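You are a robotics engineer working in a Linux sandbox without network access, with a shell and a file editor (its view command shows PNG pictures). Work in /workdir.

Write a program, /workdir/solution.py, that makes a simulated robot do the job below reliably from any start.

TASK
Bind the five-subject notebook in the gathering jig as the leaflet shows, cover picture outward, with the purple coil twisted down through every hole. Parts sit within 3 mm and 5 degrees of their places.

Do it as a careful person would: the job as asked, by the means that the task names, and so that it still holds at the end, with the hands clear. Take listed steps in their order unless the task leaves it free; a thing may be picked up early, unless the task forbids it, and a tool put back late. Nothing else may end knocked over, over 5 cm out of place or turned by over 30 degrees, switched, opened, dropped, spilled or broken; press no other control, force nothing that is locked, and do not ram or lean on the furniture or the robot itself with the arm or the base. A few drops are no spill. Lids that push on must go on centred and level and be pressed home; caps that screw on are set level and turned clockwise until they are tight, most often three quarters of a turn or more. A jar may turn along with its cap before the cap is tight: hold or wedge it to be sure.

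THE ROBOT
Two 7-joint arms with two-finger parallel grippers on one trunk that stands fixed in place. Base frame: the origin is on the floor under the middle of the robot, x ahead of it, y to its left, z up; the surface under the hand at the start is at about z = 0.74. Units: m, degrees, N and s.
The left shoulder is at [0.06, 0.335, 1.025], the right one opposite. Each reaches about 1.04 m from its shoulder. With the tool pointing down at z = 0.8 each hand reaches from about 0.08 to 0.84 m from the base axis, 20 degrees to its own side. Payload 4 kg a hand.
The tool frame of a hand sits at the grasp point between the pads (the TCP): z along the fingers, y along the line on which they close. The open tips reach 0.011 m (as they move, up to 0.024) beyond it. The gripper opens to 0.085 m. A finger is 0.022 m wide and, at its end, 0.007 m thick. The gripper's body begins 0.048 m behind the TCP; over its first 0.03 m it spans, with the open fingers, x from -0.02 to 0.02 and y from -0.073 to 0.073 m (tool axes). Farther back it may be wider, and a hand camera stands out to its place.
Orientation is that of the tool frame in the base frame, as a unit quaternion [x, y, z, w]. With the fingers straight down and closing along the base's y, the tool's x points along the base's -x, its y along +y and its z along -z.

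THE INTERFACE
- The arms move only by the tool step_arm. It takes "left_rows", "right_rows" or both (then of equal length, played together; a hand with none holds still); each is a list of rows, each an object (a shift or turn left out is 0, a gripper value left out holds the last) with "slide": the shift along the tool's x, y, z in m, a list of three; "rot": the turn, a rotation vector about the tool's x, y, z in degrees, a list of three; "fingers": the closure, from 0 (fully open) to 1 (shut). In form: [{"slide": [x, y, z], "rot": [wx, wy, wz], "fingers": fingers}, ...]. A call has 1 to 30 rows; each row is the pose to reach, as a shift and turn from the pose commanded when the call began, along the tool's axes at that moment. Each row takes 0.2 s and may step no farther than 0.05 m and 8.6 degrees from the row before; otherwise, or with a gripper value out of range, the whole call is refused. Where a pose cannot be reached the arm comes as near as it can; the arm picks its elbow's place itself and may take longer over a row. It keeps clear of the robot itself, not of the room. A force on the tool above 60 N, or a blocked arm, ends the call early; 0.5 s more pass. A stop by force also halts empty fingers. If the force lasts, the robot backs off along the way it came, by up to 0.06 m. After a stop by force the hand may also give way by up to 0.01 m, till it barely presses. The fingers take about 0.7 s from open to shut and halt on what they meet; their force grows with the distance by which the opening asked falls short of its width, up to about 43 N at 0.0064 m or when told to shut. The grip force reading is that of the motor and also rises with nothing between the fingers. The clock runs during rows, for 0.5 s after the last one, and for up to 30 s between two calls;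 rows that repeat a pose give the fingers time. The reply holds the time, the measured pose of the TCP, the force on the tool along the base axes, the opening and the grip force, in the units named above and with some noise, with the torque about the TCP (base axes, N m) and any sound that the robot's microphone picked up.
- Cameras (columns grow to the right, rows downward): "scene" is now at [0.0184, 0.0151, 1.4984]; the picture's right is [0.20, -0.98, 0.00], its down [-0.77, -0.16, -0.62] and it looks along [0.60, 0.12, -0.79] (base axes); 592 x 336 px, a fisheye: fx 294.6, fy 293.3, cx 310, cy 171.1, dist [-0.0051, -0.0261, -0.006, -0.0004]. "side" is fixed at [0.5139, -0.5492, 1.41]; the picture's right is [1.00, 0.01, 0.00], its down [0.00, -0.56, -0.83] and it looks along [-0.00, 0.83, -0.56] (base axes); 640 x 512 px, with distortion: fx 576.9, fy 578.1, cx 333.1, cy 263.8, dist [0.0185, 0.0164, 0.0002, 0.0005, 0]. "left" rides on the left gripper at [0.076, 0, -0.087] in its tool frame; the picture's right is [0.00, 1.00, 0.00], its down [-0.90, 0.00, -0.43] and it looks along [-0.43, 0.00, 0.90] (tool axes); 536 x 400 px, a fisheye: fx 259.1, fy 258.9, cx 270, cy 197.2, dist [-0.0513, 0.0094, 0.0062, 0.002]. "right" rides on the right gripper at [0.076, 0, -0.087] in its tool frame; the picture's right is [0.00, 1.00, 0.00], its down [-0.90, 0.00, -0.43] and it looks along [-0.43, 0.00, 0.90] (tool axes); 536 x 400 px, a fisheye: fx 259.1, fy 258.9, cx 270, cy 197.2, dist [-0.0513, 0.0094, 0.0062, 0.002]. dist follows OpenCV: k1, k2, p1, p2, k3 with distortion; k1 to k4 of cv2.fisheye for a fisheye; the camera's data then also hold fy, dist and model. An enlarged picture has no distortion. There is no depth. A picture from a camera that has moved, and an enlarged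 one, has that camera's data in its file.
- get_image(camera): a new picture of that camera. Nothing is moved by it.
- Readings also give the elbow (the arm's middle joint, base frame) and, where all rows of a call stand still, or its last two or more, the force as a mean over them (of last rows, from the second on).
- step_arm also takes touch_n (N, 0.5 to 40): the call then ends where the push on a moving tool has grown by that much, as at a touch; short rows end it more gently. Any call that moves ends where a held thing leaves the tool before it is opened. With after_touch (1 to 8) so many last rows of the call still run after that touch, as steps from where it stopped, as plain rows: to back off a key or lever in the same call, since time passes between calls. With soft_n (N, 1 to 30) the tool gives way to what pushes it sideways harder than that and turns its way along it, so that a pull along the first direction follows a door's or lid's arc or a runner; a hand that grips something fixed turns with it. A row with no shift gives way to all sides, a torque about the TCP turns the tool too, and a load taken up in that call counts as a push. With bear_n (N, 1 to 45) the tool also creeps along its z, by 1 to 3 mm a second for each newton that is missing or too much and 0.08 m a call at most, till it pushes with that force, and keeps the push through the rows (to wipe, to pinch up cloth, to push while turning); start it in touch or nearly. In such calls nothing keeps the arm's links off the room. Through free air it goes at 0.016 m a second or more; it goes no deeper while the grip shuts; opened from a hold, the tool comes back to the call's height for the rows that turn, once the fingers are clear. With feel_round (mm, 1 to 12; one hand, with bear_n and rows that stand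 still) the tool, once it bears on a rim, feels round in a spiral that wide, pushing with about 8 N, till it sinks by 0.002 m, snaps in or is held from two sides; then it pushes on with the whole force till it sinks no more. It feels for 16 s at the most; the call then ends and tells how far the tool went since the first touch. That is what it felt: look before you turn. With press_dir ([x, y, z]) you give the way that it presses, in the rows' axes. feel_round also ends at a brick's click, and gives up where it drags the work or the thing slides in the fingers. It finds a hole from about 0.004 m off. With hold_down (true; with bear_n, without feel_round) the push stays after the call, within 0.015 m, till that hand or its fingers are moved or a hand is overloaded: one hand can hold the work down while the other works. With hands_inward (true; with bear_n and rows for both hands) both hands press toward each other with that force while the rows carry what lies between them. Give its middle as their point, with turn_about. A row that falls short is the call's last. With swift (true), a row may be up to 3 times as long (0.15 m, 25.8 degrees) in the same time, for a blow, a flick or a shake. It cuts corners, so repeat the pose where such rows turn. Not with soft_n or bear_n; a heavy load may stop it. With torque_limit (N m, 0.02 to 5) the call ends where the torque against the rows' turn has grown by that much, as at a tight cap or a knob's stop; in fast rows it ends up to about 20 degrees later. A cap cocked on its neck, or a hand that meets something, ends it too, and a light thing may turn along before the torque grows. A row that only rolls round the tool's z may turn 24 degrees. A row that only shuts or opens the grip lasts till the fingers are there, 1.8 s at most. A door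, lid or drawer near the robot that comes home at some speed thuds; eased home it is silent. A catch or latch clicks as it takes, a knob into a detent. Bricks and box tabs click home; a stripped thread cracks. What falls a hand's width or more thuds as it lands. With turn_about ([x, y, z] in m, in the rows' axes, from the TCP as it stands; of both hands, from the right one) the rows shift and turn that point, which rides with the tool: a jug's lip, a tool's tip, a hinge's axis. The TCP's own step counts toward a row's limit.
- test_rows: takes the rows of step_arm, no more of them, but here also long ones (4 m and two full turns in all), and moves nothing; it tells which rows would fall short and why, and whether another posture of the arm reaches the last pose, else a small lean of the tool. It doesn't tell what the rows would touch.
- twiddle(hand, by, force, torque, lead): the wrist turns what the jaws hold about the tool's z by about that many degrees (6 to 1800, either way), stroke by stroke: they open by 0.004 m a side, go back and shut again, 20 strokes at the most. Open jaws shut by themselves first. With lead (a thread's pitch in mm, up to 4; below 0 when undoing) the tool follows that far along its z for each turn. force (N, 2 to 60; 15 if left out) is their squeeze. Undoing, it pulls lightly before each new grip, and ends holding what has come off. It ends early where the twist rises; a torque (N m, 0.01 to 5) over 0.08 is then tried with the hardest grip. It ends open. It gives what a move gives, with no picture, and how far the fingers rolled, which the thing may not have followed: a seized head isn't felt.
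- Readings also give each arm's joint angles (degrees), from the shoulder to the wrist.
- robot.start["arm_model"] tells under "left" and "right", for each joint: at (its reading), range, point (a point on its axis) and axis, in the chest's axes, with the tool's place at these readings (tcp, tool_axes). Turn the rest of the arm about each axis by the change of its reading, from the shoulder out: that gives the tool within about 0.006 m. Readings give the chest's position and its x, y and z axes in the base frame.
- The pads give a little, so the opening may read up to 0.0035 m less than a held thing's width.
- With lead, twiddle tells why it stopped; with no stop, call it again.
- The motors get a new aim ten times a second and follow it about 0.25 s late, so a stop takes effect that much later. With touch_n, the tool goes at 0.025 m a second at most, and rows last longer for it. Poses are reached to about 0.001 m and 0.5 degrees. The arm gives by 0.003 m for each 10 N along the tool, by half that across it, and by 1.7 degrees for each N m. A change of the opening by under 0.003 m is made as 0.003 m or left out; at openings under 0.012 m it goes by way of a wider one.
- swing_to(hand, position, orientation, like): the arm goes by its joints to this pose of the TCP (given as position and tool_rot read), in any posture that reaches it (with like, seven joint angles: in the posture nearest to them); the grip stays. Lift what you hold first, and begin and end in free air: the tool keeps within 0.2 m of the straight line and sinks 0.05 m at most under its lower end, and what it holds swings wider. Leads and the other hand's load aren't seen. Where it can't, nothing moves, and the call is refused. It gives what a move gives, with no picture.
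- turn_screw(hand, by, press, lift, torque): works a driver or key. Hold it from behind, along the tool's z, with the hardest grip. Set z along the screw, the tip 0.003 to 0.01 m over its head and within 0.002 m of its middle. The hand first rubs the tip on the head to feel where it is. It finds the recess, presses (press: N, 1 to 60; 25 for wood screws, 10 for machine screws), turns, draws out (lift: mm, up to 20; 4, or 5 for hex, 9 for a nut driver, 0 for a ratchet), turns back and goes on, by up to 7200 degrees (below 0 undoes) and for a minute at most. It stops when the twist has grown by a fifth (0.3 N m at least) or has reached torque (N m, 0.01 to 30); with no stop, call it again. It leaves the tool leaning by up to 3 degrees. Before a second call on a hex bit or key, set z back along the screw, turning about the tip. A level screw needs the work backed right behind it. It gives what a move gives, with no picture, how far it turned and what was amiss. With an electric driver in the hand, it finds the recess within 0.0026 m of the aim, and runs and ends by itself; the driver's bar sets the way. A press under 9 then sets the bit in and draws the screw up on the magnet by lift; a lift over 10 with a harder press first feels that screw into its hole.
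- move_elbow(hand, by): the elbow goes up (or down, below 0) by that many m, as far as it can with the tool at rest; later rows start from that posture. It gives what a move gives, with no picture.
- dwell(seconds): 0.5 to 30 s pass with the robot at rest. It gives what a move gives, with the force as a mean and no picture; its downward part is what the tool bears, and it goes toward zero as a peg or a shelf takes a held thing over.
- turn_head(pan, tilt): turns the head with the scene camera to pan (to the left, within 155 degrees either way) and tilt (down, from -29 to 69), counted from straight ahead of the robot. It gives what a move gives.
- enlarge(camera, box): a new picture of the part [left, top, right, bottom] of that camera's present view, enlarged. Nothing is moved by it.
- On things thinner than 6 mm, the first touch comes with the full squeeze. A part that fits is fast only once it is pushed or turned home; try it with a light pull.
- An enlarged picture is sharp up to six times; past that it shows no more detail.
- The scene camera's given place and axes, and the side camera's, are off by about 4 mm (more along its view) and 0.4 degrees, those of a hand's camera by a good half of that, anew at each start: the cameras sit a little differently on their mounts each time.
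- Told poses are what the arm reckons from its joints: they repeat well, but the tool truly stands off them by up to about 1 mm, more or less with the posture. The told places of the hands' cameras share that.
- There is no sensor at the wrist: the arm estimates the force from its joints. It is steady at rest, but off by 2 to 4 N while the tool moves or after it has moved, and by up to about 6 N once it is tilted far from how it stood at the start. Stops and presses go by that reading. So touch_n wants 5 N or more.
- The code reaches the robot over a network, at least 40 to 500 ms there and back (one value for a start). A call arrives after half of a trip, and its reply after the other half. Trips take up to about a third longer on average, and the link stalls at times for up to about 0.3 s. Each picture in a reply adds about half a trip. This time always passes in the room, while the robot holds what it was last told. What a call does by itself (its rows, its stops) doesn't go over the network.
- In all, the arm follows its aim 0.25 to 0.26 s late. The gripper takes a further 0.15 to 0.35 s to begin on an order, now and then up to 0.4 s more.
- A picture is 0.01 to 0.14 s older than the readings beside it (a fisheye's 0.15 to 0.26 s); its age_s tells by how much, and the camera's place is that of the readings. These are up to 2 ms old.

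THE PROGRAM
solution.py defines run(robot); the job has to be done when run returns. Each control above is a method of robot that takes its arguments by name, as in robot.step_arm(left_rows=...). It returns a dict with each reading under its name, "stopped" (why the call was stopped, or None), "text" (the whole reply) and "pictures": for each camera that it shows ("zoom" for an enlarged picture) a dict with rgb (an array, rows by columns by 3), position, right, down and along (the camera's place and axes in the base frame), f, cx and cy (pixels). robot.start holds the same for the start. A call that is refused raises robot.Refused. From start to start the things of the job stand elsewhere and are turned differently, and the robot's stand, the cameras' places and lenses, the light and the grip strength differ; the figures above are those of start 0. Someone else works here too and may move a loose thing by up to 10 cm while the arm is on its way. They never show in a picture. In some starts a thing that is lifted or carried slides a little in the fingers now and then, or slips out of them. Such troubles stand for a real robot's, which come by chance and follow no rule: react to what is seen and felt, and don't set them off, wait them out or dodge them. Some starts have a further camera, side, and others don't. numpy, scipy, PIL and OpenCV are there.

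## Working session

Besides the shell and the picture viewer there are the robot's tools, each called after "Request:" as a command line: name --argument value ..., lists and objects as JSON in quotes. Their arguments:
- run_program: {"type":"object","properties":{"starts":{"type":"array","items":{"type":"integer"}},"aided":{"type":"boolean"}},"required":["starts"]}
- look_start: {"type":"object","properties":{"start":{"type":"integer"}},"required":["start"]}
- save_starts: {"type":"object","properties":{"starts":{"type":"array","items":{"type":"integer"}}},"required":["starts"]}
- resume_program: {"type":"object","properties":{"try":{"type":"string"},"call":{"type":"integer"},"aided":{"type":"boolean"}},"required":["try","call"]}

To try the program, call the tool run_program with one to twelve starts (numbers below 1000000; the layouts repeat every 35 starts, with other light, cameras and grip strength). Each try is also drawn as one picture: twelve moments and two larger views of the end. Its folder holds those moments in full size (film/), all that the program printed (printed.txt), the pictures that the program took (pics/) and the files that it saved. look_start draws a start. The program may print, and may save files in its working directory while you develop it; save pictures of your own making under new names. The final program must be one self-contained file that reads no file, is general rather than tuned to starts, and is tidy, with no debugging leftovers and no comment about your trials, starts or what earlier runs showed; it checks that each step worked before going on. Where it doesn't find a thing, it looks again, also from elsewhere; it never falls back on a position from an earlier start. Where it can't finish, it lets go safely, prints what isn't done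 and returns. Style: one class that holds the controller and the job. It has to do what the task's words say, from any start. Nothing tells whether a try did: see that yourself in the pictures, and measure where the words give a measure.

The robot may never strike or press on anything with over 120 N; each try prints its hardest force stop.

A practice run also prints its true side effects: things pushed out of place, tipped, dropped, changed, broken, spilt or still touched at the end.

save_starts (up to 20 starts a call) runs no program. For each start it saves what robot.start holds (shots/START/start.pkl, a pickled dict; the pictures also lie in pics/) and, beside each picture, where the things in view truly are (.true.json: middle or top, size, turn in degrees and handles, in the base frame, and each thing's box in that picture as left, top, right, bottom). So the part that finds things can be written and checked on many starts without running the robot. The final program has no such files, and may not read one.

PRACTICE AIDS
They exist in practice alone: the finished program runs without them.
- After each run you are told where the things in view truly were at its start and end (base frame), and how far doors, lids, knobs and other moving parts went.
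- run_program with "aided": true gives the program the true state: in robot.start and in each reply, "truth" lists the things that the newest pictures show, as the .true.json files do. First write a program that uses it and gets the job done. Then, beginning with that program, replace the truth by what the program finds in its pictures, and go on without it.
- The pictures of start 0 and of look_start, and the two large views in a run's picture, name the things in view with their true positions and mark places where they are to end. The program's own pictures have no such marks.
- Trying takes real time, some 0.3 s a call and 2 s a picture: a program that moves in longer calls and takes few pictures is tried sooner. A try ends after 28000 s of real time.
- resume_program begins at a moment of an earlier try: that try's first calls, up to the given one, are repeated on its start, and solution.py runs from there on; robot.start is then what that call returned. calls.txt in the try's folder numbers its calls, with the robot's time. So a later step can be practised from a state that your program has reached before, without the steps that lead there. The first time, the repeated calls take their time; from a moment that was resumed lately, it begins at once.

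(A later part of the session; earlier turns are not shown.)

```bash
cd /workdir; ls; ls src tools runs; wc -l src/*; cat src/10_head.py
```

```text
pics
runs
shots
solution.py
src
start0
tools
v
runs:
002_start0
003_start0
004_start0
005_start6
006_start6
007_start6
008_start6
009_start6
010_start6
011_start6
012_start6
013_start6
014_start6
015_start6
016_start6
017_start6

src:
10_head.py
20_vision.py
30_robot.py
dev.py
x1.py
x2.py
x3.py
x4.py
x5.py
x6.py
x7.py
x8.py
x9.py

tools:
exp1.py
fit.py
geo.py
jigfit.npy
jigs.npy
kin.py
ml6.npy
mont.py
run1.py
t1.py
t10.py
t2.py
t3.py
t4.py
t5.py
t6.py
t7.py
t8.py
t9.py
xlib.py
  192 src/10_head.py
  152 src/20_vision.py
  158 src/30_robot.py
   59 src/dev.py
   18 src/x1.py
   26 src/x2.py
   28 src/x3.py
   12 src/x4.py
   26 src/x5.py
   10 src/x6.py
   24 src/x7.py
   12 src/x8.py
   22 src/x9.py
  739 total
"""Gathers the five-subject notebook in its jig and twists the coil down through the holes.

Poses are 4 x 4 matrices in the base frame; lengths are in metres, angles in degrees. The frames
of the jig, the racks and the sheets have x toward their back, y to their left and z up.
"""
import itertools

import cv2
import numpy as np
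from scipy.spatial import ConvexHull
from scipy.spatial.transform import Rotation

HANDS = ("left", "right")
inv = np.linalg.inv


# ---------------------------------------------------------------- geometry

def shift(x=0.0, y=0.0, z=0.0):
    matrix = np.eye(4)
    matrix[:3, 3] = x, y, z
    return matrix


def twist(vector):
    """The pose given by a shift and a rotation vector (radians)."""
    matrix = shift(*vector[:3])
    matrix[:3, :3] = cv2.Rodrigues(np.array(vector[3:], float))[0]
    return matrix


def untwist(matrix):
    return np.r_[matrix[:3, 3], Rotation.from_matrix(matrix[:3, :3]).as_rotvec()]


def turn(x=0.0, y=0.0, z=0.0):
    return twist(np.radians([0, 0, 0, x, y, z]))


def frame(origin, x_axis, z_axis):
    """The pose at origin with that z axis and its x axis as near as may be to x_axis."""
    z = np.array(z_axis, float) / np.linalg.norm(z_axis)
    y = np.cross(z, x_axis)
    y /= np.linalg.norm(y)
    matrix = shift(*origin)
    matrix[:3, :3] = np.stack([np.cross(y, z), y, z], 1)
    return matrix


def moved(matrix, points):
    return np.asarray(points) @ matrix[:3, :3].T + matrix[:3, 3]


def apart(a, b):
    """The distance and the angle between two poses."""
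    gap = untwist(inv(a) @ b)
    return np.linalg.norm(gap[:3]), np.degrees(np.linalg.norm(gap[3:]))


def between(start, goals, step, angle):
    """Poses from start through all goals, at most that step and that angle apart."""
    poses = []
    for goal in goals:
        distance, turned = apart(start, goal)
        count = int(max(distance / step, turned / angle)) + 1
        gap = untwist(inv(start) @ goal)
        poses += [start @ twist(gap * (i + 1) / count) for i in range(count)]
        start = goal
    return poses


def prism(profile, y0, y1, place=np.eye(4)):
    """The corners of a convex (x, z) profile drawn out along y."""
    return moved(place, [(x, y, z) for y in (y0, y1) for x, z in profile])


def box(x0, x1, y0, y1, z0, z1, place=np.eye(4)):
    return prism([(x0, z0), (x1, z0), (x1, z1), (x0, z1)], y0, y1, place)


def planes_of(corners):
    return np.unique(np.round(ConvexHull(corners).equations, 7), axis=0)


def circle(radius, count, place):
    angles = np.linspace(0, 2 * np.pi, count + 1)
    return moved(place, np.stack([np.cos(angles), np.sin(angles), 0 * angles], 1) * radius)


def shape(prisms, markings=(), spacing=0.003):
    """Points along the edges of some prisms and along marked lines, with their tangents, the
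    normals of the two faces that meet at each, and the prisms as solids."""
    points, tangents, faces, solids = [], [], [], []

    def sample(a, b, normals):
        length = np.linalg.norm(b - a)
        count = max(1, int(length / spacing))
        points.extend(a + (b - a) * (i + 0.5) / count for i in range(count))
        tangents.extend([(b - a) / length] * count)
        faces.extend([normals] * count)

    for corners in prisms:
        planes = planes_of(corners)
        solids.append(planes)
        n = len(corners) // 2
        for i in range(n):
            j = (i + 1) % n
            for a, b in corners[[(i, j), (n + i, n + j), (i, n + i)], :]:
                nearest = np.argsort(np.abs(planes @ np.r_[(a + b) / 2, 1]))
                sample(a, b, planes[nearest[:2], :3])
    for line in markings:
        for a, b in zip(line, line[1:]):
            sample(a, b, np.zeros((2, 3)))
    return {"points": np.array(points), "tangents": np.array(tangents), "faces": np.array(faces),
            "solids": solids, "wire": False}


def blocked(points, eye, solids):
    """Which points have one of the solids between them and the eye."""
    hidden = np.zeros(len(points), bool)
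    for planes in solids:
        depth = points @ planes[:, :3].T + planes[:, 3] + 0.0003
        slope = (eye - points) @ planes[:, :3].T
        reach = -depth / np.where(slope == 0, 1e-12, slope)
        enters = np.where(slope < 0, reach, 0).max(1).clip(0)
        leaves = np.where(slope >= 0, reach, 1).min(1).clip(None, 1)
        hidden |= enters < leaves
    return hidden


# ---------------------------------------------------------------- the things of the job

LEAN = 10.0                        # the pocket of the jig and the slots of the racks lean back
WIDTH, HEIGHT = 0.105, 0.148       # of every sheet
HOLE_Y, TOP_HOLE, HOLES = 0.0447, 0.1410, 15
PITCH, COIL_RADIUS, TURNS = 0.00967, 0.01395, 17.5
COIL_LENGTH = PITCH * TURNS
THICKNESS = {"back board": 0.0018, "green": 0.0024, "blue": 0.0024, "pink": 0.0024,
             "yellow": 0.0024, "white": 0.0024, "cover": 0.0018}
ORDER = tuple(THICKNESS)           # as the leaflet shows them, from the back to the front
STACK = sum(THICKNESS.values())

TILTED = turn(y=LEAN)
POCKET = TILTED @ shift(-0.005, -0.0031, 0.030)      # middle of the back wall's foot, for a sheet
POCKET_DEPTH, FRONT_WALL, PAD = 0.0173, 0.0593, -0.013
SPINE = shift(-STACK / 2, HOLE_Y + 0.0126, 0)        # the axis of the bound coil, in the pocket


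def jig_shape():
    fence = [(-0.06, 0.03), (-0.0556, 0.03), (-0.0556, 0.0995), (-0.0584, 0.1044), (-0.06, 0.1044)]
    front = [(-0.0284, 0.03), (-0.0223, 0.03), (-0.0223, 0.0809), (-0.0263, 0.0893),
             (-0.0284, 0.0893)]
    prisms = [box(-0.0547, 0.0547, -0.087, 0.087, 0, 0.006),
              box(-0.005, 0.0007, -0.06, 0.0277, 0.03, 0.1339, TILTED),
              prism(front, -0.06, 0.0277, TILTED),
              box(-0.0284, 0.0007, -0.06, 0.0338, 0.0242, 0.03, TILTED),
              prism(fence, 0.005, 0.0224, TILTED @ turn(z=90)),
              box(-0.0317, 0.0057, 0.0342, 0.0738, 0.014, 0.017, TILTED)]
    label = np.array([(-0.0508, -0.0473), (-0.0347, -0.0473), (-0.0347, 0.0426),
                      (-0.0508, 0.0426), (-0.0508, -0.0473)])
    screws = [circle(0.0046, 8, shift(x, y, 0.0065))
              for x in (-0.045, 0.045) for y in (-0.0777, 0.0777)]
    return shape(prisms, [np.c_[label, [0.0063] * 5]] + screws)


def sheet_shape(thickness):
    """A sheet, or a stack of them, whose origin is the middle of its lower back edge."""
    holes = [circle(0.0025, 6, shift(-thickness, HOLE_Y, TOP_HOLE - i * PITCH) @ turn(y=90))
             for i in range(HOLES)]
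    return shape([box(-thickness, 0, -WIDTH / 2, WIDTH / 2, 0, HEIGHT)], holes)


def helix(turns):
    """Points and tangents of the coil's wire; its lower tip lies on the x axis."""
    angle = 2 * np.pi * np.asarray(turns, float)
    cos, sin = COIL_RADIUS * np.cos(angle), COIL_RADIUS * np.sin(angle)
    tangents = np.stack([-sin, cos, 0 * angle + PITCH / (2 * np.pi)], 1)
    return (np.stack([cos, sin, PITCH * angle / (2 * np.pi)], 1),
            tangents / np.linalg.norm(tangents, axis=1, keepdims=True))


def coil_shape():
    points, tangents = helix(np.arange(0.05, TURNS, 0.05))
    return {"points": points, "tangents": tangents, "solids": [], "wire": True}


def screwed(degrees):
    """The coil's motion when it is turned clockwise, and so downward, in its own track."""
    return shift(z=-PITCH * degrees / 360) @ turn(z=-degrees)


JIG, COIL = jig_shape(), coil_shape()
```

```bash
cd /workdir; cat src/20_vision.py; cat src/30_robot.py
```

```text
# ---------------------------------------------------------------- pictures

def pixels(shot, points):
    """Where points given in the camera's axes fall in its picture."""
    x, y, z = np.moveaxis(points, -1, 0)
    if shot.get("model") == "fisheye":
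        radius = np.hypot(x, y) + 1e-9
        angle = np.arctan2(radius, z)
        scale = angle * np.polyval(np.r_[shot["dist"][::-1], 1], angle * angle) / radius
    else:
        scale = 1 / np.maximum(z, 1e-3)
    return np.stack([shot["f"] * x * scale + shot["cx"],
                     shot.get("fy", shot["f"]) * y * scale + shot["cy"]], -1)


def sampled(image, where):
    where = where.astype(np.float32)
    return cv2.remap(image, where[..., 0], where[..., 1], cv2.INTER_LINEAR,
                     borderMode=cv2.BORDER_REPLICATE)


def tones(rgb):
    """Brightness, red over blue, and red and blue over green, as logarithms."""
    red, green, blue = np.moveaxis(np.log(cv2.GaussianBlur(np.float32(rgb), (0, 0), 0.8) + 20), 2, 0)
    return np.dstack([(red + green + blue) / 3, red - blue, red + blue - 2 * green])


def profiles(shot, centres, normals, offsets):
    """The tones across lines in a picture, averaged a little along them."""
    across = centres[:, None] + offsets[:, None] * normals[:, None]
    along = (normals[:, ::-1] * [1, -1])[:, None]
    return sum(sampled(shot["tones"], across + k * along) for k in (-2, -1, 0, 1, 2)) / 5


def find_marks(shot, centres, normals, reach, wire):
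    """How far along each normal the clearest edge lies, and how clear it is (0 to 1). With wire,
    a width in pixels, it looks for a purple line instead."""
    side = max(3, round(2 * wire)) if wire else 1
    count = int(2 * reach) + side + 2
    offsets = np.arange(-count, count + 1) / 2
    tone = profiles(shot, centres, normals, offsets)
    if wire:
        purple = cv2.GaussianBlur(np.ascontiguousarray(tone[..., 2]), (0, 1), wire / 2)
        strength = purple[:, side:-side] - (purple[:, :-2 * side] + purple[:, 2 * side:]) / 2
    else:
        strength = np.linalg.norm((tone[:, 2:] - tone[:, :-2]) * [1.5, 1.5, 1.0], axis=2)
    offsets = offsets[side + 1:-side - 1]
    before, middle, after = strength[:, :-2], strength[:, 1:-1], strength[:, 2:]
    score = middle * np.exp(-(offsets / reach) ** 2) * ((middle > before) & (middle >= after))
    best = np.arange(len(centres)), score.argmax(1)
    bend = np.minimum(before[best] - 2 * middle[best] + after[best], -1e-9)
    found = offsets[best[1]] + np.clip((before[best] - after[best]) / (4 * bend), -0.5, 0.5)
    return found, np.clip((middle[best] - 0.04) / 0.16, 0, 1) * (score[best] > 0)


def body(form, pose, give=(0, 0, 0, 0, 0, 0)):
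    """A shape at a pose, which a fit may change by about give (mm and degrees, in its axes)."""
    return dict(form, pose=pose, give=np.r_[np.array(give[:3]) / 1000, np.radians(give[3:])])


def in_view(shot, eye, thing, others, outline=False):
    """The points of a body that a camera at eye sees: their numbers, their pixels, the normals
    of their lines in the picture and the pixels to a metre there."""
    local = inv(eye) @ thing["pose"]
    points = moved(local, thing["points"])
    centres = pixels(shot, points)
    along = pixels(shot, moved(local, thing["points"] + 1e-4 * thing["tangents"])) - centres
    length = np.linalg.norm(along, axis=1) + 1e-12
    scale = shot["f"] / np.maximum(points[:, 2], 1e-3)
    size = np.array(shot["rgb"].shape[1::-1])
    seen = (length > 3e-5 * scale) & (centres > 5).all(1) & (centres < size - 6).all(1)
    if outline and not thing["wire"]:
        sight = thing["points"] - inv(local)[:3, 3]
        seen &= np.einsum("nfi,ni->nf", thing["faces"], sight).prod(1) < 0
    for other in others:
        into = inv(other["pose"])
        seen[seen] = ~blocked(moved(into @ thing["pose"], thing["points"][seen]),
                              moved(into, eye[:3, 3]), other["solids"])
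    normals = along[:, ::-1] * [-1, 1] / length[:, None]
    return np.flatnonzero(seen), centres[seen], normals[seen], scale[seen]


def fit(shots, things, reaches, screens=(), mounts=None):
    """Moves the bodies, and the cameras by their give, till the bodies' edges lie on those in
    the pictures. reaches (mm) tells how far edges are looked for, round by round; screens only
    hide things. With mounts, a give for each camera, their shared errors are fitted and returned.
    Each body gets its new pose and, as support, the share of its points that met an edge."""
    mounts = mounts or {}
    gives = [item["give"] for item in things + shots] + list(mounts.values())
    prior = 1 / np.maximum(np.concatenate(gives), 1e-8) ** 2
    change = np.zeros((len(gives), 6))
    starts = [thing["pose"] for thing in things]
    slots = [[len(things) + i] + [len(things) + len(shots) + k
                                  for k, name in enumerate(mounts) if name == shot["camera"]]
             for i, shot in enumerate(shots)]

    def eye(i):
        return shots[i]["eye"] @ twist(change[slots[i]].sum(0))

    for reach in reaches:
        marks, met = [], np.zeros((len(things), 2))
        for (i, shot), (j, thing) in itertools.product(enumerate(shots), enumerate(things)):
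            seen, centres, normals, scale = in_view(shot, eye(i), thing, things + list(screens),
                                                    outline=reach > 1.2)
            if len(seen) < 4:
                continue
            per_mm = np.median(scale) / 1000
            found, clear = find_marks(shot, centres, normals, max(1.5, reach * per_mm),
                                      1.4 * per_mm * thing["wire"])
            marks.append((i, j, thing["points"][seen], normals, centres + normals * found[:, None],
                          scale, clear / (1 + 1 / per_mm) ** 2))
            met[j] += np.sum((clear > 0.05) & (np.abs(found) < 0.6 + 0.3 * per_mm)), len(seen)
        for _ in range(3):
            normal, slope = np.diag(prior), prior * change.ravel()
            for i, j, points, normals, targets, scale, weight in marks:
                local = inv(eye(i)) @ things[j]["pose"]
                at = moved(local, points)
                error = ((pixels(shots[i], at) - targets) * normals).sum(1) / scale
                push = np.c_[normals, -(normals * at[:, :2]).sum(1) / at[:, 2]]
                own = push @ local[:3, :3]
                rates = np.zeros((len(points),) + change.shape)
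                rates[:, j] = np.c_[own, np.cross(points, own)]
                rates[:, slots[i]] = -np.c_[push, np.cross(at, push)][:, None]
                rates = rates.reshape(len(points), -1)
                weight = weight / (1 + (error / (0.0003 * reach)) ** 2) / (0.0006 * reach) ** 2
                normal += rates.T @ (rates * weight[:, None])
                slope += rates.T @ (error * weight)
            change -= np.linalg.solve(normal, slope).reshape(change.shape)
            for thing, start, step in zip(things, starts, change):
                thing["pose"] = start @ twist(step)
    for thing, (hits, count) in zip(things, met):
        thing["support"] = hits / max(count, 30)
    for i, shot in enumerate(shots):
        shot["eye"] = eye(i)
    return dict(zip(mounts, map(twist, change[len(things) + len(shots):])))


def wire_strength(shots, pose, turns, screens=()):
    """How clearly the pictures show the coil's wire at these turns; nan where none sees it."""
    points, tangents = helix(turns)
    wire = dict(COIL, pose=pose, points=points, tangents=tangents)
    total, count = np.zeros(len(points)), np.zeros(len(points))
    for shot in shots:
        seen, centres, normals, scale = in_view(shot, shot["eye"], wire, screens)
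        if len(seen):
            width = max(1.5, 0.0014 * np.median(scale))
            purple = profiles(shot, centres, normals, np.array([-width, 0, width]))[..., 2]
            total[seen] += np.clip(purple[:, 1] - purple[:, ::2].mean(1), -0.1, 0.4)
            count[seen] += 1
    return total / np.where(count > 0, count, np.nan)


# ---------------------------------------------------------------- the robot

TIP = 0.024                        # how far the shut fingers reach beyond the TCP
OPENING, WRIST, ARM_REACH = 0.085, 0.3095, 0.735
HAND_CAMERA = frame((0.076, 0, -0.087), (0, 1, 0), (-0.431, 0, 0.902))
MOUNT_GIVE = np.r_[[0.003] * 3, np.radians([0.3] * 3)]
SHOT_GIVE = np.r_[[0.0003] * 3, np.radians([0.06] * 3)]
HAND_BALLS = np.array([            # centre (tool axes) and radius of balls that cover the hand
    (0, 0.04, -0.05, 0.027), (0, -0.04, -0.05, 0.027), (0, 0, -0.09, 0.042), (0, 0, -0.135, 0.048),
    (0.082, 0, -0.099, 0.021), (-0.05, 0, -0.1, 0.028), (0.058, 0.025, -0.15, 0.028),
    (0.058, -0.025, -0.15, 0.028), (0, 0, -0.19, 0.05), (0, 0, -0.25, 0.05)])


class Binder:
    """The controller of the two arms and their cameras, and the job that it does with them."""

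    def __init__(self, robot):
        self.robot = robot
        self.reading = robot.start
        self.arms = {hand: self.arm_model(hand) for hand in HANDS}
        self.aim = {hand: self.tool(hand) for hand in HANDS}
        self.lens = dict(robot.start["pictures"])
        self.mount = {camera: np.eye(4) for camera in HANDS + ("scene",)}
        self.jig = None
        self.racks = {}
        self.gathered = []
        self.held = None

    # ------------------------------------------------------------ kinematics

    def arm_model(self, hand):
        model = self.reading["arm_model"][hand]
        chest = shift(*self.reading["chest position"])
        axes = np.array(model["axis"])
        return {"zero": np.radians(model["at"]), "range": np.radians(model["range"]),
                "points": moved(chest, model["point"]),
                "axes": axes / np.linalg.norm(axes, axis=1, keepdims=True),
                "tool": chest @ frame(model["tcp"], model["tool_axes"][0], model["tool_axes"][2])}

    def tool(self, hand):
        pose = shift(*self.reading[hand + "_position"])
        pose[:3, :3] = Rotation.from_quat(self.reading[hand + "_tool_rot"]).as_matrix()
        return pose

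    def joints(self, hand):
        return np.radians(self.reading[hand + "_joint angles"])

    def opening(self, hand):
        return self.reading[hand + "_gripper_width"]

    def chain(self, hand, joints):
        """The tool's pose and the joints' points and axes in a posture."""
        arm = self.arms[hand]
        spin, offset, points, axes = np.eye(3), np.zeros(3), [], []
        for point, axis, angle in zip(arm["points"], arm["axes"], joints - arm["zero"]):
            points.append(spin @ point + offset)
            axes.append(spin @ axis)
            spin = spin @ cv2.Rodrigues(axis * angle)[0]
            offset = points[-1] - spin @ point
        pose = shift(*offset)
        pose[:3, :3] = spin
        return pose @ arm["tool"], np.array(points), np.array(axes)

    def solve(self, hand, joints, goal, rounds=2):
        """The posture in which the arm gets to a near pose: it moves its joints the least."""
        for _ in range(rounds):
            pose, points, axes = self.chain(hand, joints)
            error = np.r_[goal[:3, 3] - pose[:3, 3], untwist(goal @ inv(pose))[3:]]
            rates = np.c_[np.cross(axes, pose[:3, 3] - points), axes]
            joints = joints + rates @ np.linalg.solve(rates.T @ rates + 1e-4 * np.eye(6), error)
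        return joints

    def postures(self, hand, goal):
        """Postures with the elbow up that reach a pose, the elbow swung in or out."""
        arm = self.arms[hand]
        wrist = moved(goal, (0, 0, -WRIST)) - arm["points"][1]
        heading = np.arctan2(wrist[1], wrist[0]) * np.sign(arm["axes"][0, 2])
        found = []
        for swivel in (0, 25, -25, 50, -50):
            joints = np.radians([0, 35, swivel, 65, 0, 70, 0]) + heading * np.eye(7)[0]
            across = (inv(self.chain(hand, joints)[0]) @ goal)[:3, 0]
            joints[6] = np.arctan2(across[1], across[0]) * (arm["axes"][6] @ arm["tool"][:3, 2])
            for pose in between(self.chain(hand, joints)[0], [goal], 0.06, 15):
                joints = self.solve(hand, joints, pose)
            joints = (self.solve(hand, joints, goal, 4) + np.pi) % (2 * np.pi) - np.pi
            if apart(self.chain(hand, joints)[0], goal)[0] < 0.001:
                found.append(joints)
        return found

    # ------------------------------------------------------------ moving

    def follow(self, hand, poses, opening=None, **options):
        """Plays poses as rows and tells whether they all ran."""
        while poses:
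            start, rows = self.aim[hand], []
            for pose in poses[:30]:
                gap = untwist(inv(start) @ pose)
                if rows and np.linalg.norm(gap[3:]) > 2.9:
                    break
                rows.append({"slide": gap[:3].tolist(), "rot": np.degrees(gap[3:]).tolist()})
                if opening is not None:
                    rows[-1]["fingers"] = float(np.clip(1 - opening / OPENING, 0, 1))
            self.reading = self.robot.step_arm(**{hand + "_rows": rows}, **options)
            self.aim[hand], poses = poses[len(rows) - 1], poses[len(rows):]
            distance, angle = apart(self.aim[hand], self.tool(hand))
            if self.reading["stopped"] or distance > 0.008 or angle > 4:
                self.aim[hand] = self.tool(hand)
                return False
        return True

    def move(self, hand, *goals, step=0.03, opening=None, **options):
        """Goes straight from goal to goal and comes to rest."""
        poses = between(self.aim[hand], goals, step, min(7, 250 * step))
        return self.follow(hand, poses + poses[-1:], opening, **options)

    def grip(self, hand, opening):
        self.follow(hand, [self.aim[hand]], opening)

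    def swing(self, hand, goal, joints):
        self.reading = self.robot.swing_to(
            hand=hand, position=goal[:3, 3].tolist(), like=np.degrees(joints).tolist(),
            orientation=Rotation.from_matrix(goal[:3, :3]).as_quat().tolist())
        self.aim[hand] = self.tool(hand) if self.reading["stopped"] else goal
        return not self.reading["stopped"]

    # ------------------------------------------------------------ looking

    def shot(self, camera, picture):
        eye = frame(picture["position"], picture["right"], picture["along"]) @ self.mount[camera]
        return dict(picture, camera=camera, eye=eye, tones=tones(picture["rgb"]), give=SHOT_GIVE)

    def look(self, camera):
        self.lens[camera] = self.robot.get_image(camera=camera)["pictures"][camera]
        return self.shot(camera, self.lens[camera])

    def zoom(self, camera, points):
        """An enlarged picture that just holds these points."""
        lens = self.lens[camera]
        if camera in HANDS:
            eye = self.tool(camera) @ HAND_CAMERA
        else:
            eye = frame(lens["position"], lens["right"], lens["along"])
        where = pixels(lens, moved(inv(eye @ self.mount[camera]), points))
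        size = np.array(lens["rgb"].shape[1::-1])
        half = np.clip(np.ptp(where, axis=0).max() / 2 + 5, size[0] / 13, size[1] / 2)
        middle = np.clip((where.min(0) + where.max(0)) / 2, half, size - half)
        reply = self.robot.enlarge(camera=camera,
                                   box=[int(v) for v in np.r_[middle - half, middle + half]])
        return self.shot(camera, reply["pictures"]["zoom"])

    @staticmethod
    def viewpoint(target, distance, heading, dip, roll=0):
        """The tool pose whose camera looks at target from that far, toward that heading and that
        many degrees off straight down; with no roll the fingers lie beyond the target."""
        eye = shift(*target) @ turn(z=heading) @ turn(y=180 - dip) @ turn(z=90 + roll)
        return eye @ shift(z=-distance) @ inv(HAND_CAMERA)
```

```bash
cd /workdir; cat src/dev.py; cat src/x9.py
```

```text
import pickle
np.set_printoptions(precision=4, suppress=True, linewidth=170)
def show(b, h, tag=''):
    l=b.reading; print(tag,h[0],l['time_s'],l[h+'_position'],'F',l[h+'_contact_force'],'T',l[h+'_ft_torque'],'w',l[h+'_gripper_width'],'j7',l[h+'_joint angles'][6],l['stopped'] or '')
def mm(M): v=untwist(M); return np.round(np.r_[v[:3]*1000,np.degrees(v[3:])],2)
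def overlay(shots, things, name=None, screens=(), scale=1.3):
    ims=[]
    for s in shots:
        im=cv2.resize(np.ascontiguousarray(s['rgb'][:,:,::-1]),None,fx=scale,fy=scale,interpolation=cv2.INTER_CUBIC); im=(255*(im/255.)**.75).astype(np.uint8)
        for t,c in zip(things,[(0,0,255),(0,255,0),(0,255,255),(255,0,255),(255,255,0)]*3):
            for u,v in (in_view(s,s['eye'],t,list(things)+list(screens))[1]+.5)*scale-.5: cv2.circle(im,(int(u+.5),int(v+.5)),1,c,-1)
        ims.append(im)
    H=max(i.shape[0] for i in ims); M=np.concatenate([np.pad(i,((0,H-i.shape[0]),(0,0),(0,0))) for i in ims],1)
    if name: cv2.imwrite(name,M)
    return M
def dump(name,obj):
    def strip(o):
        if isinstance(o,dict): return {k:strip(v) for k,v in o.items() if k!='tones'}
        if isinstance(o,(list,tuple)): return [strip(v) for v in o]
        return o
    pickle.dump(strip(obj),open(name,'wb'))
def undump(name):
    def fill(o):
        if isinstance(o,dict):
            o={k:fill(v) for k,v in o.items()}
            if 'rgb' in o: o['tones']=tones(o['rgb'])
        elif isinstance(o,list): o=[fill(v) for v in o]
        return o
    return fill(pickle.load(open(name,'rb')))
def resumed(robot,start):
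    st=pickle.load(open(f'/workdir/shots/{start}/start.pkl','rb')); s=dict(robot.start); s['arm_model']=st['arm_model']; s['pictures']=st['pictures']
    class R:
        Refused=robot.Refused
        def __getattr__(_,k): return getattr(robot,k)
    r=R(); r.start=s; return Binder(r)
def join(a,b,M):
    return dict(points=np.r_[a['points'],moved(M,b['points'])],tangents=np.r_[a['tangents'],b['tangents']@M[:3,:3].T],faces=np.r_[a['faces'],b['faces']@M[:3,:3].T],solids=a['solids']+[p@inv(M) for p in b['solids']],wire=False)
def b6(robot):
    b=resumed(robot,6); b.mount['left']=np.load('/workdir/tools/ml6.npy'); b.mount['right']=twist(np.r_[np.array([-.74,1.6,-1.29])/1000,np.radians([-.05,.12,.22])])
    b.mount['scene']=twist(np.r_[np.array([4.5,-2.25,3.1])/1000,np.radians([.06,.04,-.3])])
    b.jig=shift(.5565,.1915,.7402); return b
def truth(r): print('   T',[(u['name'][:5],u['centre'],u['yaw'],u['tilt']) for u in r['truth'] if u['size'][1] in(.148,.171)])
def track(a): return shift(z=TOP_HOLE+(a+90)/360*PITCH)@turn(z=a)
def tr(r): print('   T',' '.join('(%d %d %d|%d %d)'%(u['centre'][0]*1000+.5-550,u['centre'][1]*1000+.5-189,u['centre'][2]*1000+.5-843,u['yaw']+90,u['tilt']) for u in r['truth'] if u['size'][1] in(.148,.171)))
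def sheet_of(ims,name,cols=4):
    ims=[cv2.resize(i,(500,500)) for i in ims]; ims+=[0*ims[0]]*(-len(ims)%cols)
    cv2.imwrite(name,np.concatenate([np.concatenate(ims[k:k+cols],1) for k in range(0,len(ims),cols)],0)[:,:,::-1])
def dev_measure(b,S,C,cams=('left','scene')):
    s=[b.zoom(c,moved(S,box(-.02,.02,-.03,.02,.05,.28 if c=='scene' else .2))) for c in cams]
    st=body(join(JIG,sheet_shape(STACK),POCKET),b.jig)
    for x in s: x['give']=SHOT_GIVE*.3
    c=body(COIL,C,(3,3,3,2,2,.1)); fit(s,[c],[3,2,1.2,.8,.6],screens=[st])
    P=inv(S)@c['pose']; ax=P[:3,2]; at=P[:3,3]+ax*(TOP_HOLE-P[2,3])/ax[2]
    a=np.degrees(np.arctan2(P[1,0],P[0,0])); lift=(P[2,3]-track(a)[2,3]+PITCH/2)%PITCH-PITCH/2
    tt=np.arange(TURNS-.6,TURNS+.6,.01); w=wire_strength(s[:1],c['pose'],tt); w=np.nan_to_num(w-.12); end=tt[np.argmax(np.cumsum(w))]-TURNS
    print('   M xy %.1f %.1f lift %.1f tilt %.1f %.1f sup %.2f lag %.0f'%(at[0]*1000,at[1]*1000,lift*1000,np.degrees(ax[0]),np.degrees(ax[1]),c['support'],end*360))
    return s
def run(robot):
    b=b6(robot); h='left'
    d=undump('/workdir/runs/009_start6/d.pkl'); H0,off=d['H'],d['off']; print(off)
    S=b.jig@POCKET@SPINE; ims=[]; SR=shift(.5575,.1925,.7398)@POCKET@SPINE
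    a=-46; b.aim[h]=S@shift(*off)@track(a)@inv(H0); H=H0@shift(-.0005,.0001,0)
    B=np.r_[-.0004,.0003,.0013,np.radians([-.1,-.3,0])]
    def W(a): return twist(B*np.clip((-130-a)/70,0,1))
    def R(dl): dl=np.radians(dl); return frame((0,0,0),(0,0,1),(0,np.cos(dl),-np.sin(dl)))
    HOLD=SR@twist(B)@turn(z=-27)@shift(0,-.004,.178)@R(5)
    def pic(): dev_measure(b,S,S@W(a)@track(a)); tr(robot.get_image(camera='scene'))
    def goal(a): return S@W(a)@track(a)@inv(H)
    def turnto(a0,a1): b.follow(h,[goal(x) for x in np.linspace(a0,a1,int(abs(a0-a1)/7)+2)[1:]]+[goal(a1)]); print(a1,(a1+180)%360-180,b.reading['left_contact_force'])
    b.move('right',SR@shift(0,-.09,.2)@R(25),HOLD@shift(z=-.04),opening=.045); b.move('right',HOLD,step=.015)
    for n in(-130,-240,-350): turnto(a,n); a=n; pic()
    Rel=inv(S@track(-50))@(S@track(-50)@inv(H)); g0=track(-50)@Rel; 
    for k in range(8):
        b.grip('right',.027); b.grip(h,.038)
        G=shift(z=track(a)[2,3]-track(-50)[2,3])@g0; G[:2,3]=(turn(z=-50)@np.diag([0,1,1,1])@inv(H))[:2,3]
        H=inv(inv(track(a))@G)
        b.follow(h,[S@W(a)@turn(z=x)@G for x in np.linspace(-300,0,44)]+[goal(a)]); b.grip(h,.027); b.grip('right',.034)
        for n in(a-150,a-300): turnto(a,n); a=n; pic()
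    dump('d.pkl',dict(a=a,H=H,aim=b.aim))
```

View /workdir/start0/pics/000_scene.png

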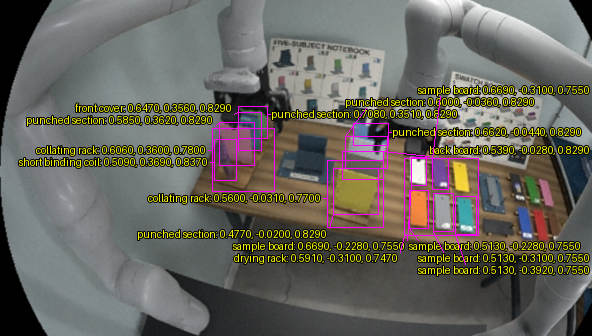

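```bash
cd /workdir; ls runs/017_start6 runs/017_start6/film; tail -70 runs/017_start6/calls.txt | cut -c1-150; cat runs/017_start6/printed.txt | cut -c1-260
```

```text
runs/017_start6:
calls.txt
d.pkl
film
film.png
pics
printed.txt
solution.py

runs/017_start6/film:
00_404s.png
01_422s.png
02_451s.png
03_460s.png
04_492s.png
05_523s.png
06_547s.png
07_579s.png
08_610s.png
09_643s.png
10_674s.png
11_682s.png
225 525.1 s step_arm
226 526.6 s step_arm
227 532.3 s step_arm
228 537.4 s step_arm
229 538.7 s step_arm
230 540.2 s step_arm
231 545.7 s step_arm
232 546.1 s enlarge
233 546.7 s enlarge
234 547.4 s get_image
235 553.1 s step_arm
236 553.5 s enlarge
237 554.0 s enlarge
238 554.8 s get_image
239 556.7 s step_arm
240 558.2 s step_arm
241 563.9 s step_arm
242 569.0 s step_arm
243 570.5 s step_arm
244 572.0 s step_arm
245 577.5 s step_arm
246 578.0 s enlarge
247 578.6 s enlarge
248 579.2 s get_image
249 585.0 s step_arm
250 585.3 s enlarge
251 586.0 s enlarge
252 586.6 s get_image
253 588.1 s step_arm
254 589.4 s step_arm
255 595.1 s step_arm
256 600.2 s step_arm
257 601.7 s step_arm
258 603.2 s step_arm
259 608.8 s step_arm
260 609.2 s enlarge
261 609.8 s enlarge
262 610.4 s get_image
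263 616.1 s step_arm
264 616.5 s enlarge
265 617.1 s enlarge
266 617.7 s get_image
267 619.2 s step_arm
268 621.5 s step_arm
269 627.2 s step_arm
270 632.4 s step_arm
271 633.9 s step_arm
272 635.4 s step_arm
273 641.5 s step_arm
274 641.9 s enlarge
275 642.5 s enlarge
276 643.1 s get_image
277 648.8 s step_arm
278 649.2 s enlarge
279 649.8 s enlarge
280 650.4 s get_image
281 651.9 s step_arm
282 653.4 s step_arm
283 659.2 s step_arm
284 664.3 s step_arm
285 665.6 s step_arm
286 667.1 s step_arm
287 672.7 s step_arm
288 673.0 s enlarge
289 673.7 s enlarge
290 674.3 s get_image
291 680.0 s step_arm
292 680.4 s enlarge
293 681.0 s enlarge
294 681.7 s get_image
[ 0.0005 -0.0002 -0.0002]
-130 -130 [1.1, -1.1, -0.1]
   M xy 0.7 -0.3 lift 1.0 tilt 0.1 -0.2 sup 0.73 lag -216
   T (20 0 0|0 80) (18 1 0|0 80) (16 0 1|0 80) (13 0 1|0 80) (11 0 2|0 80) (9 1 2|0 80) (6 0 2|0 80) (40 57 150|232 96)
-240 120 [1.5, 1.4, 0.5]
   M xy -2.0 -0.0 lift 2.6 tilt -0.5 -0.2 sup 0.66 lag -216
   T (20 2 0|0 80) (18 2 1|0 80) (15 0 1|0 80) (13 0 1|0 80) (10 0 2|0 80) (8 0 2|0 80) (6 1 3|0 80) (36 58 148|123 95)
-350 10 [-0.5, 1.2, -2.3]
   M xy -0.9 1.3 lift 1.7 tilt -0.4 0.1 sup 0.75 lag -216
   T (20 4 0|0 80) (18 3 1|0 80) (16 2 1|0 80) (13 1 1|0 80) (11 0 2|0 80) (8 0 2|0 80) (6 1 2|0 80) (36 59 145|12 81)
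-500 -140 [1.7, 1.2, 0.5]
   M xy 0.8 -0.3 lift 2.3 tilt -0.8 -0.1 sup 0.63 lag -216
   T (20 1 0|0 80) (18 0 0|0 80) (16 0 1|0 80) (13 0 1|0 80) (11 0 2|0 80) (8 1 2|0 80) (6 1 2|0 80) (37 57 141|222 97)
-650 70 [1.1, 0.7, 1.2]
   M xy 0.4 1.3 lift 1.2 tilt -1.2 -0.1 sup 0.69 lag -216
   T (20 3 0|0 80) (18 2 0|0 80) (16 1 1|0 80) (13 0 1|0 80) (11 0 2|0 80) (8 1 2|0 80) (6 1 2|0 80) (35 59 137|71 87)
-800 -80 [1.3, 1.1, 0.1]
   M xy -0.9 -0.4 lift 1.5 tilt 0.0 -0.1 sup 0.58 lag -216
   T (20 2 0|0 80) (18 1 0|0 80) (16 0 1|0 80) (13 0 1|0 80) (11 0 2|0 80) (8 0 2|0 80) (6 1 2|0 80) (35 57 132|-78 88)
-950 130 [2.4, 1.1, -0.4]
   M xy -1.4 0.2 lift 0.8 tilt -0.6 0.0 sup 0.60 lag -216
   T (20 2 0|0 80) (18 1 0|0 80) (16 0 1|0 80) (13 0 1|0 80) (11 0 2|0 80) (8 0 2|0 80) (6 1 2|0 80) (33 58 128|132 96)
-1100 -20 [4.1, -1.1, 0.0]
   M xy -0.5 -0.4 lift 1.3 tilt -0.2 0.1 sup 0.56 lag -216
   T (20 2 0|0 80) (18 1 0|0 80) (16 0 1|0 80) (13 0 1|0 80) (11 0 2|0 80) (8 0 2|0 80) (6 1 2|0 80) (34 57 124|-18 81)
-1250 -170 [-0.1, -1.5, 1.4]
   M xy -0.4 0.6 lift 0.5 tilt -0.9 -0.4 sup 0.64 lag -216
   T (20 2 0|0 80) (18 1 0|0 80) (16 0 1|0 80) (13 0 1|0 80) (11 0 2|0 80) (8 0 2|0 80) (6 1 2|0 80) (32 58 120|191 99)
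-1400 40 [0.5, 1.8, -0.7]
   M xy -0.1 0.3 lift 1.4 tilt -0.5 -0.1 sup 0.57 lag -216
   T (20 2 0|0 80) (18 1 0|0 80) (16 0 1|0 80) (13 0 1|0 80) (11 0 2|0 80) (8 0 2|0 80) (6 0 2|0 80) (33 58 116|41 83)
-1550 -110 [1.3, 0.5, 2.1]
   M xy -0.9 -0.0 lift 0.5 tilt -0.8 0.0 sup 0.61 lag -216
   T (20 2 0|0 80) (18 1 0|0 80) (16 0 1|0 80) (13 0 1|0 80) (11 0 2|0 80) (9 0 2|0 80) (6 0 2|0 80) (31 58 112|251 93)
-1700 100 [-0.3, -0.3, 1.1]
   M xy -0.4 0.9 lift 1.4 tilt -0.4 -0.3 sup 0.54 lag -216
   T (20 2 0|0 80) (18 1 0|0 80) (16 0 1|0 80) (13 0 1|0 80) (11 0 2|0 80) (8 0 2|0 80) (6 0 2|0 80) (31 58 108|101 92)
-1850 -50 [1.1, -0.1, 1.1]
   M xy -0.5 -0.4 lift 0.3 tilt -0.8 -0.0 sup 0.58 lag -216
   T (20 2 0|0 80) (18 1 0|0 80) (16 0 1|0 80) (13 0 1|0 80) (11 0 2|0 80) (9 0 2|0 80) (6 0 2|0 80) (29 57 104|-49 84)
-2000 160 [-1.2, -0.8, 1.6]
   M xy -1.4 1.0 lift 1.2 tilt -0.6 -0.3 sup 0.53 lag -216
   T (20 2 0|0 80) (18 1 0|0 80) (16 0 1|0 80) (13 0 1|0 80) (11 0 2|0 80) (8 0 2|0 80) (6 1 2|0 80) (29 59 100|162 99)
-2150 10 [2.2, 0.5, 4.3]
   M xy -2.1 -0.9 lift 4.4 tilt -0.5 0.0 sup 0.34 lag -216
   T (20 2 0|0 80) (18 1 0|0 80) (16 0 1|0 80) (13 0 1|0 80) (11 0 2|0 80) (9 0 2|0 80) (5 4 4|0 82) (33 59 98|119 95)
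-2300 -140 [1.5, 2.5, 2.5]
   M xy -0.8 -0.7 lift 3.5 tilt -0.4 -0.2 sup 0.24 lag -216
   T (20 2 0|0 80) (18 1 0|0 80) (16 1 1|0 80) (13 1 1|0 80) (11 1 2|-1 80) (9 1 2|-1 80) (4 4 4|0 82) (32 58 99|119 95)
-2450 70 [1.4, -0.6, 1.6]
   M xy -0.6 0.5 lift 3.1 tilt -0.3 -0.3 sup 0.31 lag -216
   T (20 2 0|0 80) (18 1 0|0 80) (16 0 1|0 80) (13 0 1|0 80) (11 0 2|0 80) (9 1 2|0 80) (5 5 4|0 82) (32 60 98|119 95)
-2600 -80 [0.3, 2.2, -0.3]
   M xy -0.0 -1.0 lift 2.9 tilt -0.5 -0.2 sup 0.31 lag -101
   T (20 2 0|0 80) (18 1 0|0 80) (16 1 1|0 80) (13 0 1|0 80) (11 1 2|0 80) (9 1 2|0 80) (5 4 4|0 82) (32 58 99|119 95)
-2750 130 [0.8, 0.3, 0.1]
   M xy 1.4 2.1 lift 0.5 tilt 0.1 -0.4 sup 0.50 lag -54
   T (20 2 0|0 80) (18 1 0|0 80) (16 0 1|0 80) (13 0 1|0 80) (11 0 2|0 80) (9 1 2|0 80) (4 5 4|0 82) (31 59 99|119 95)
```

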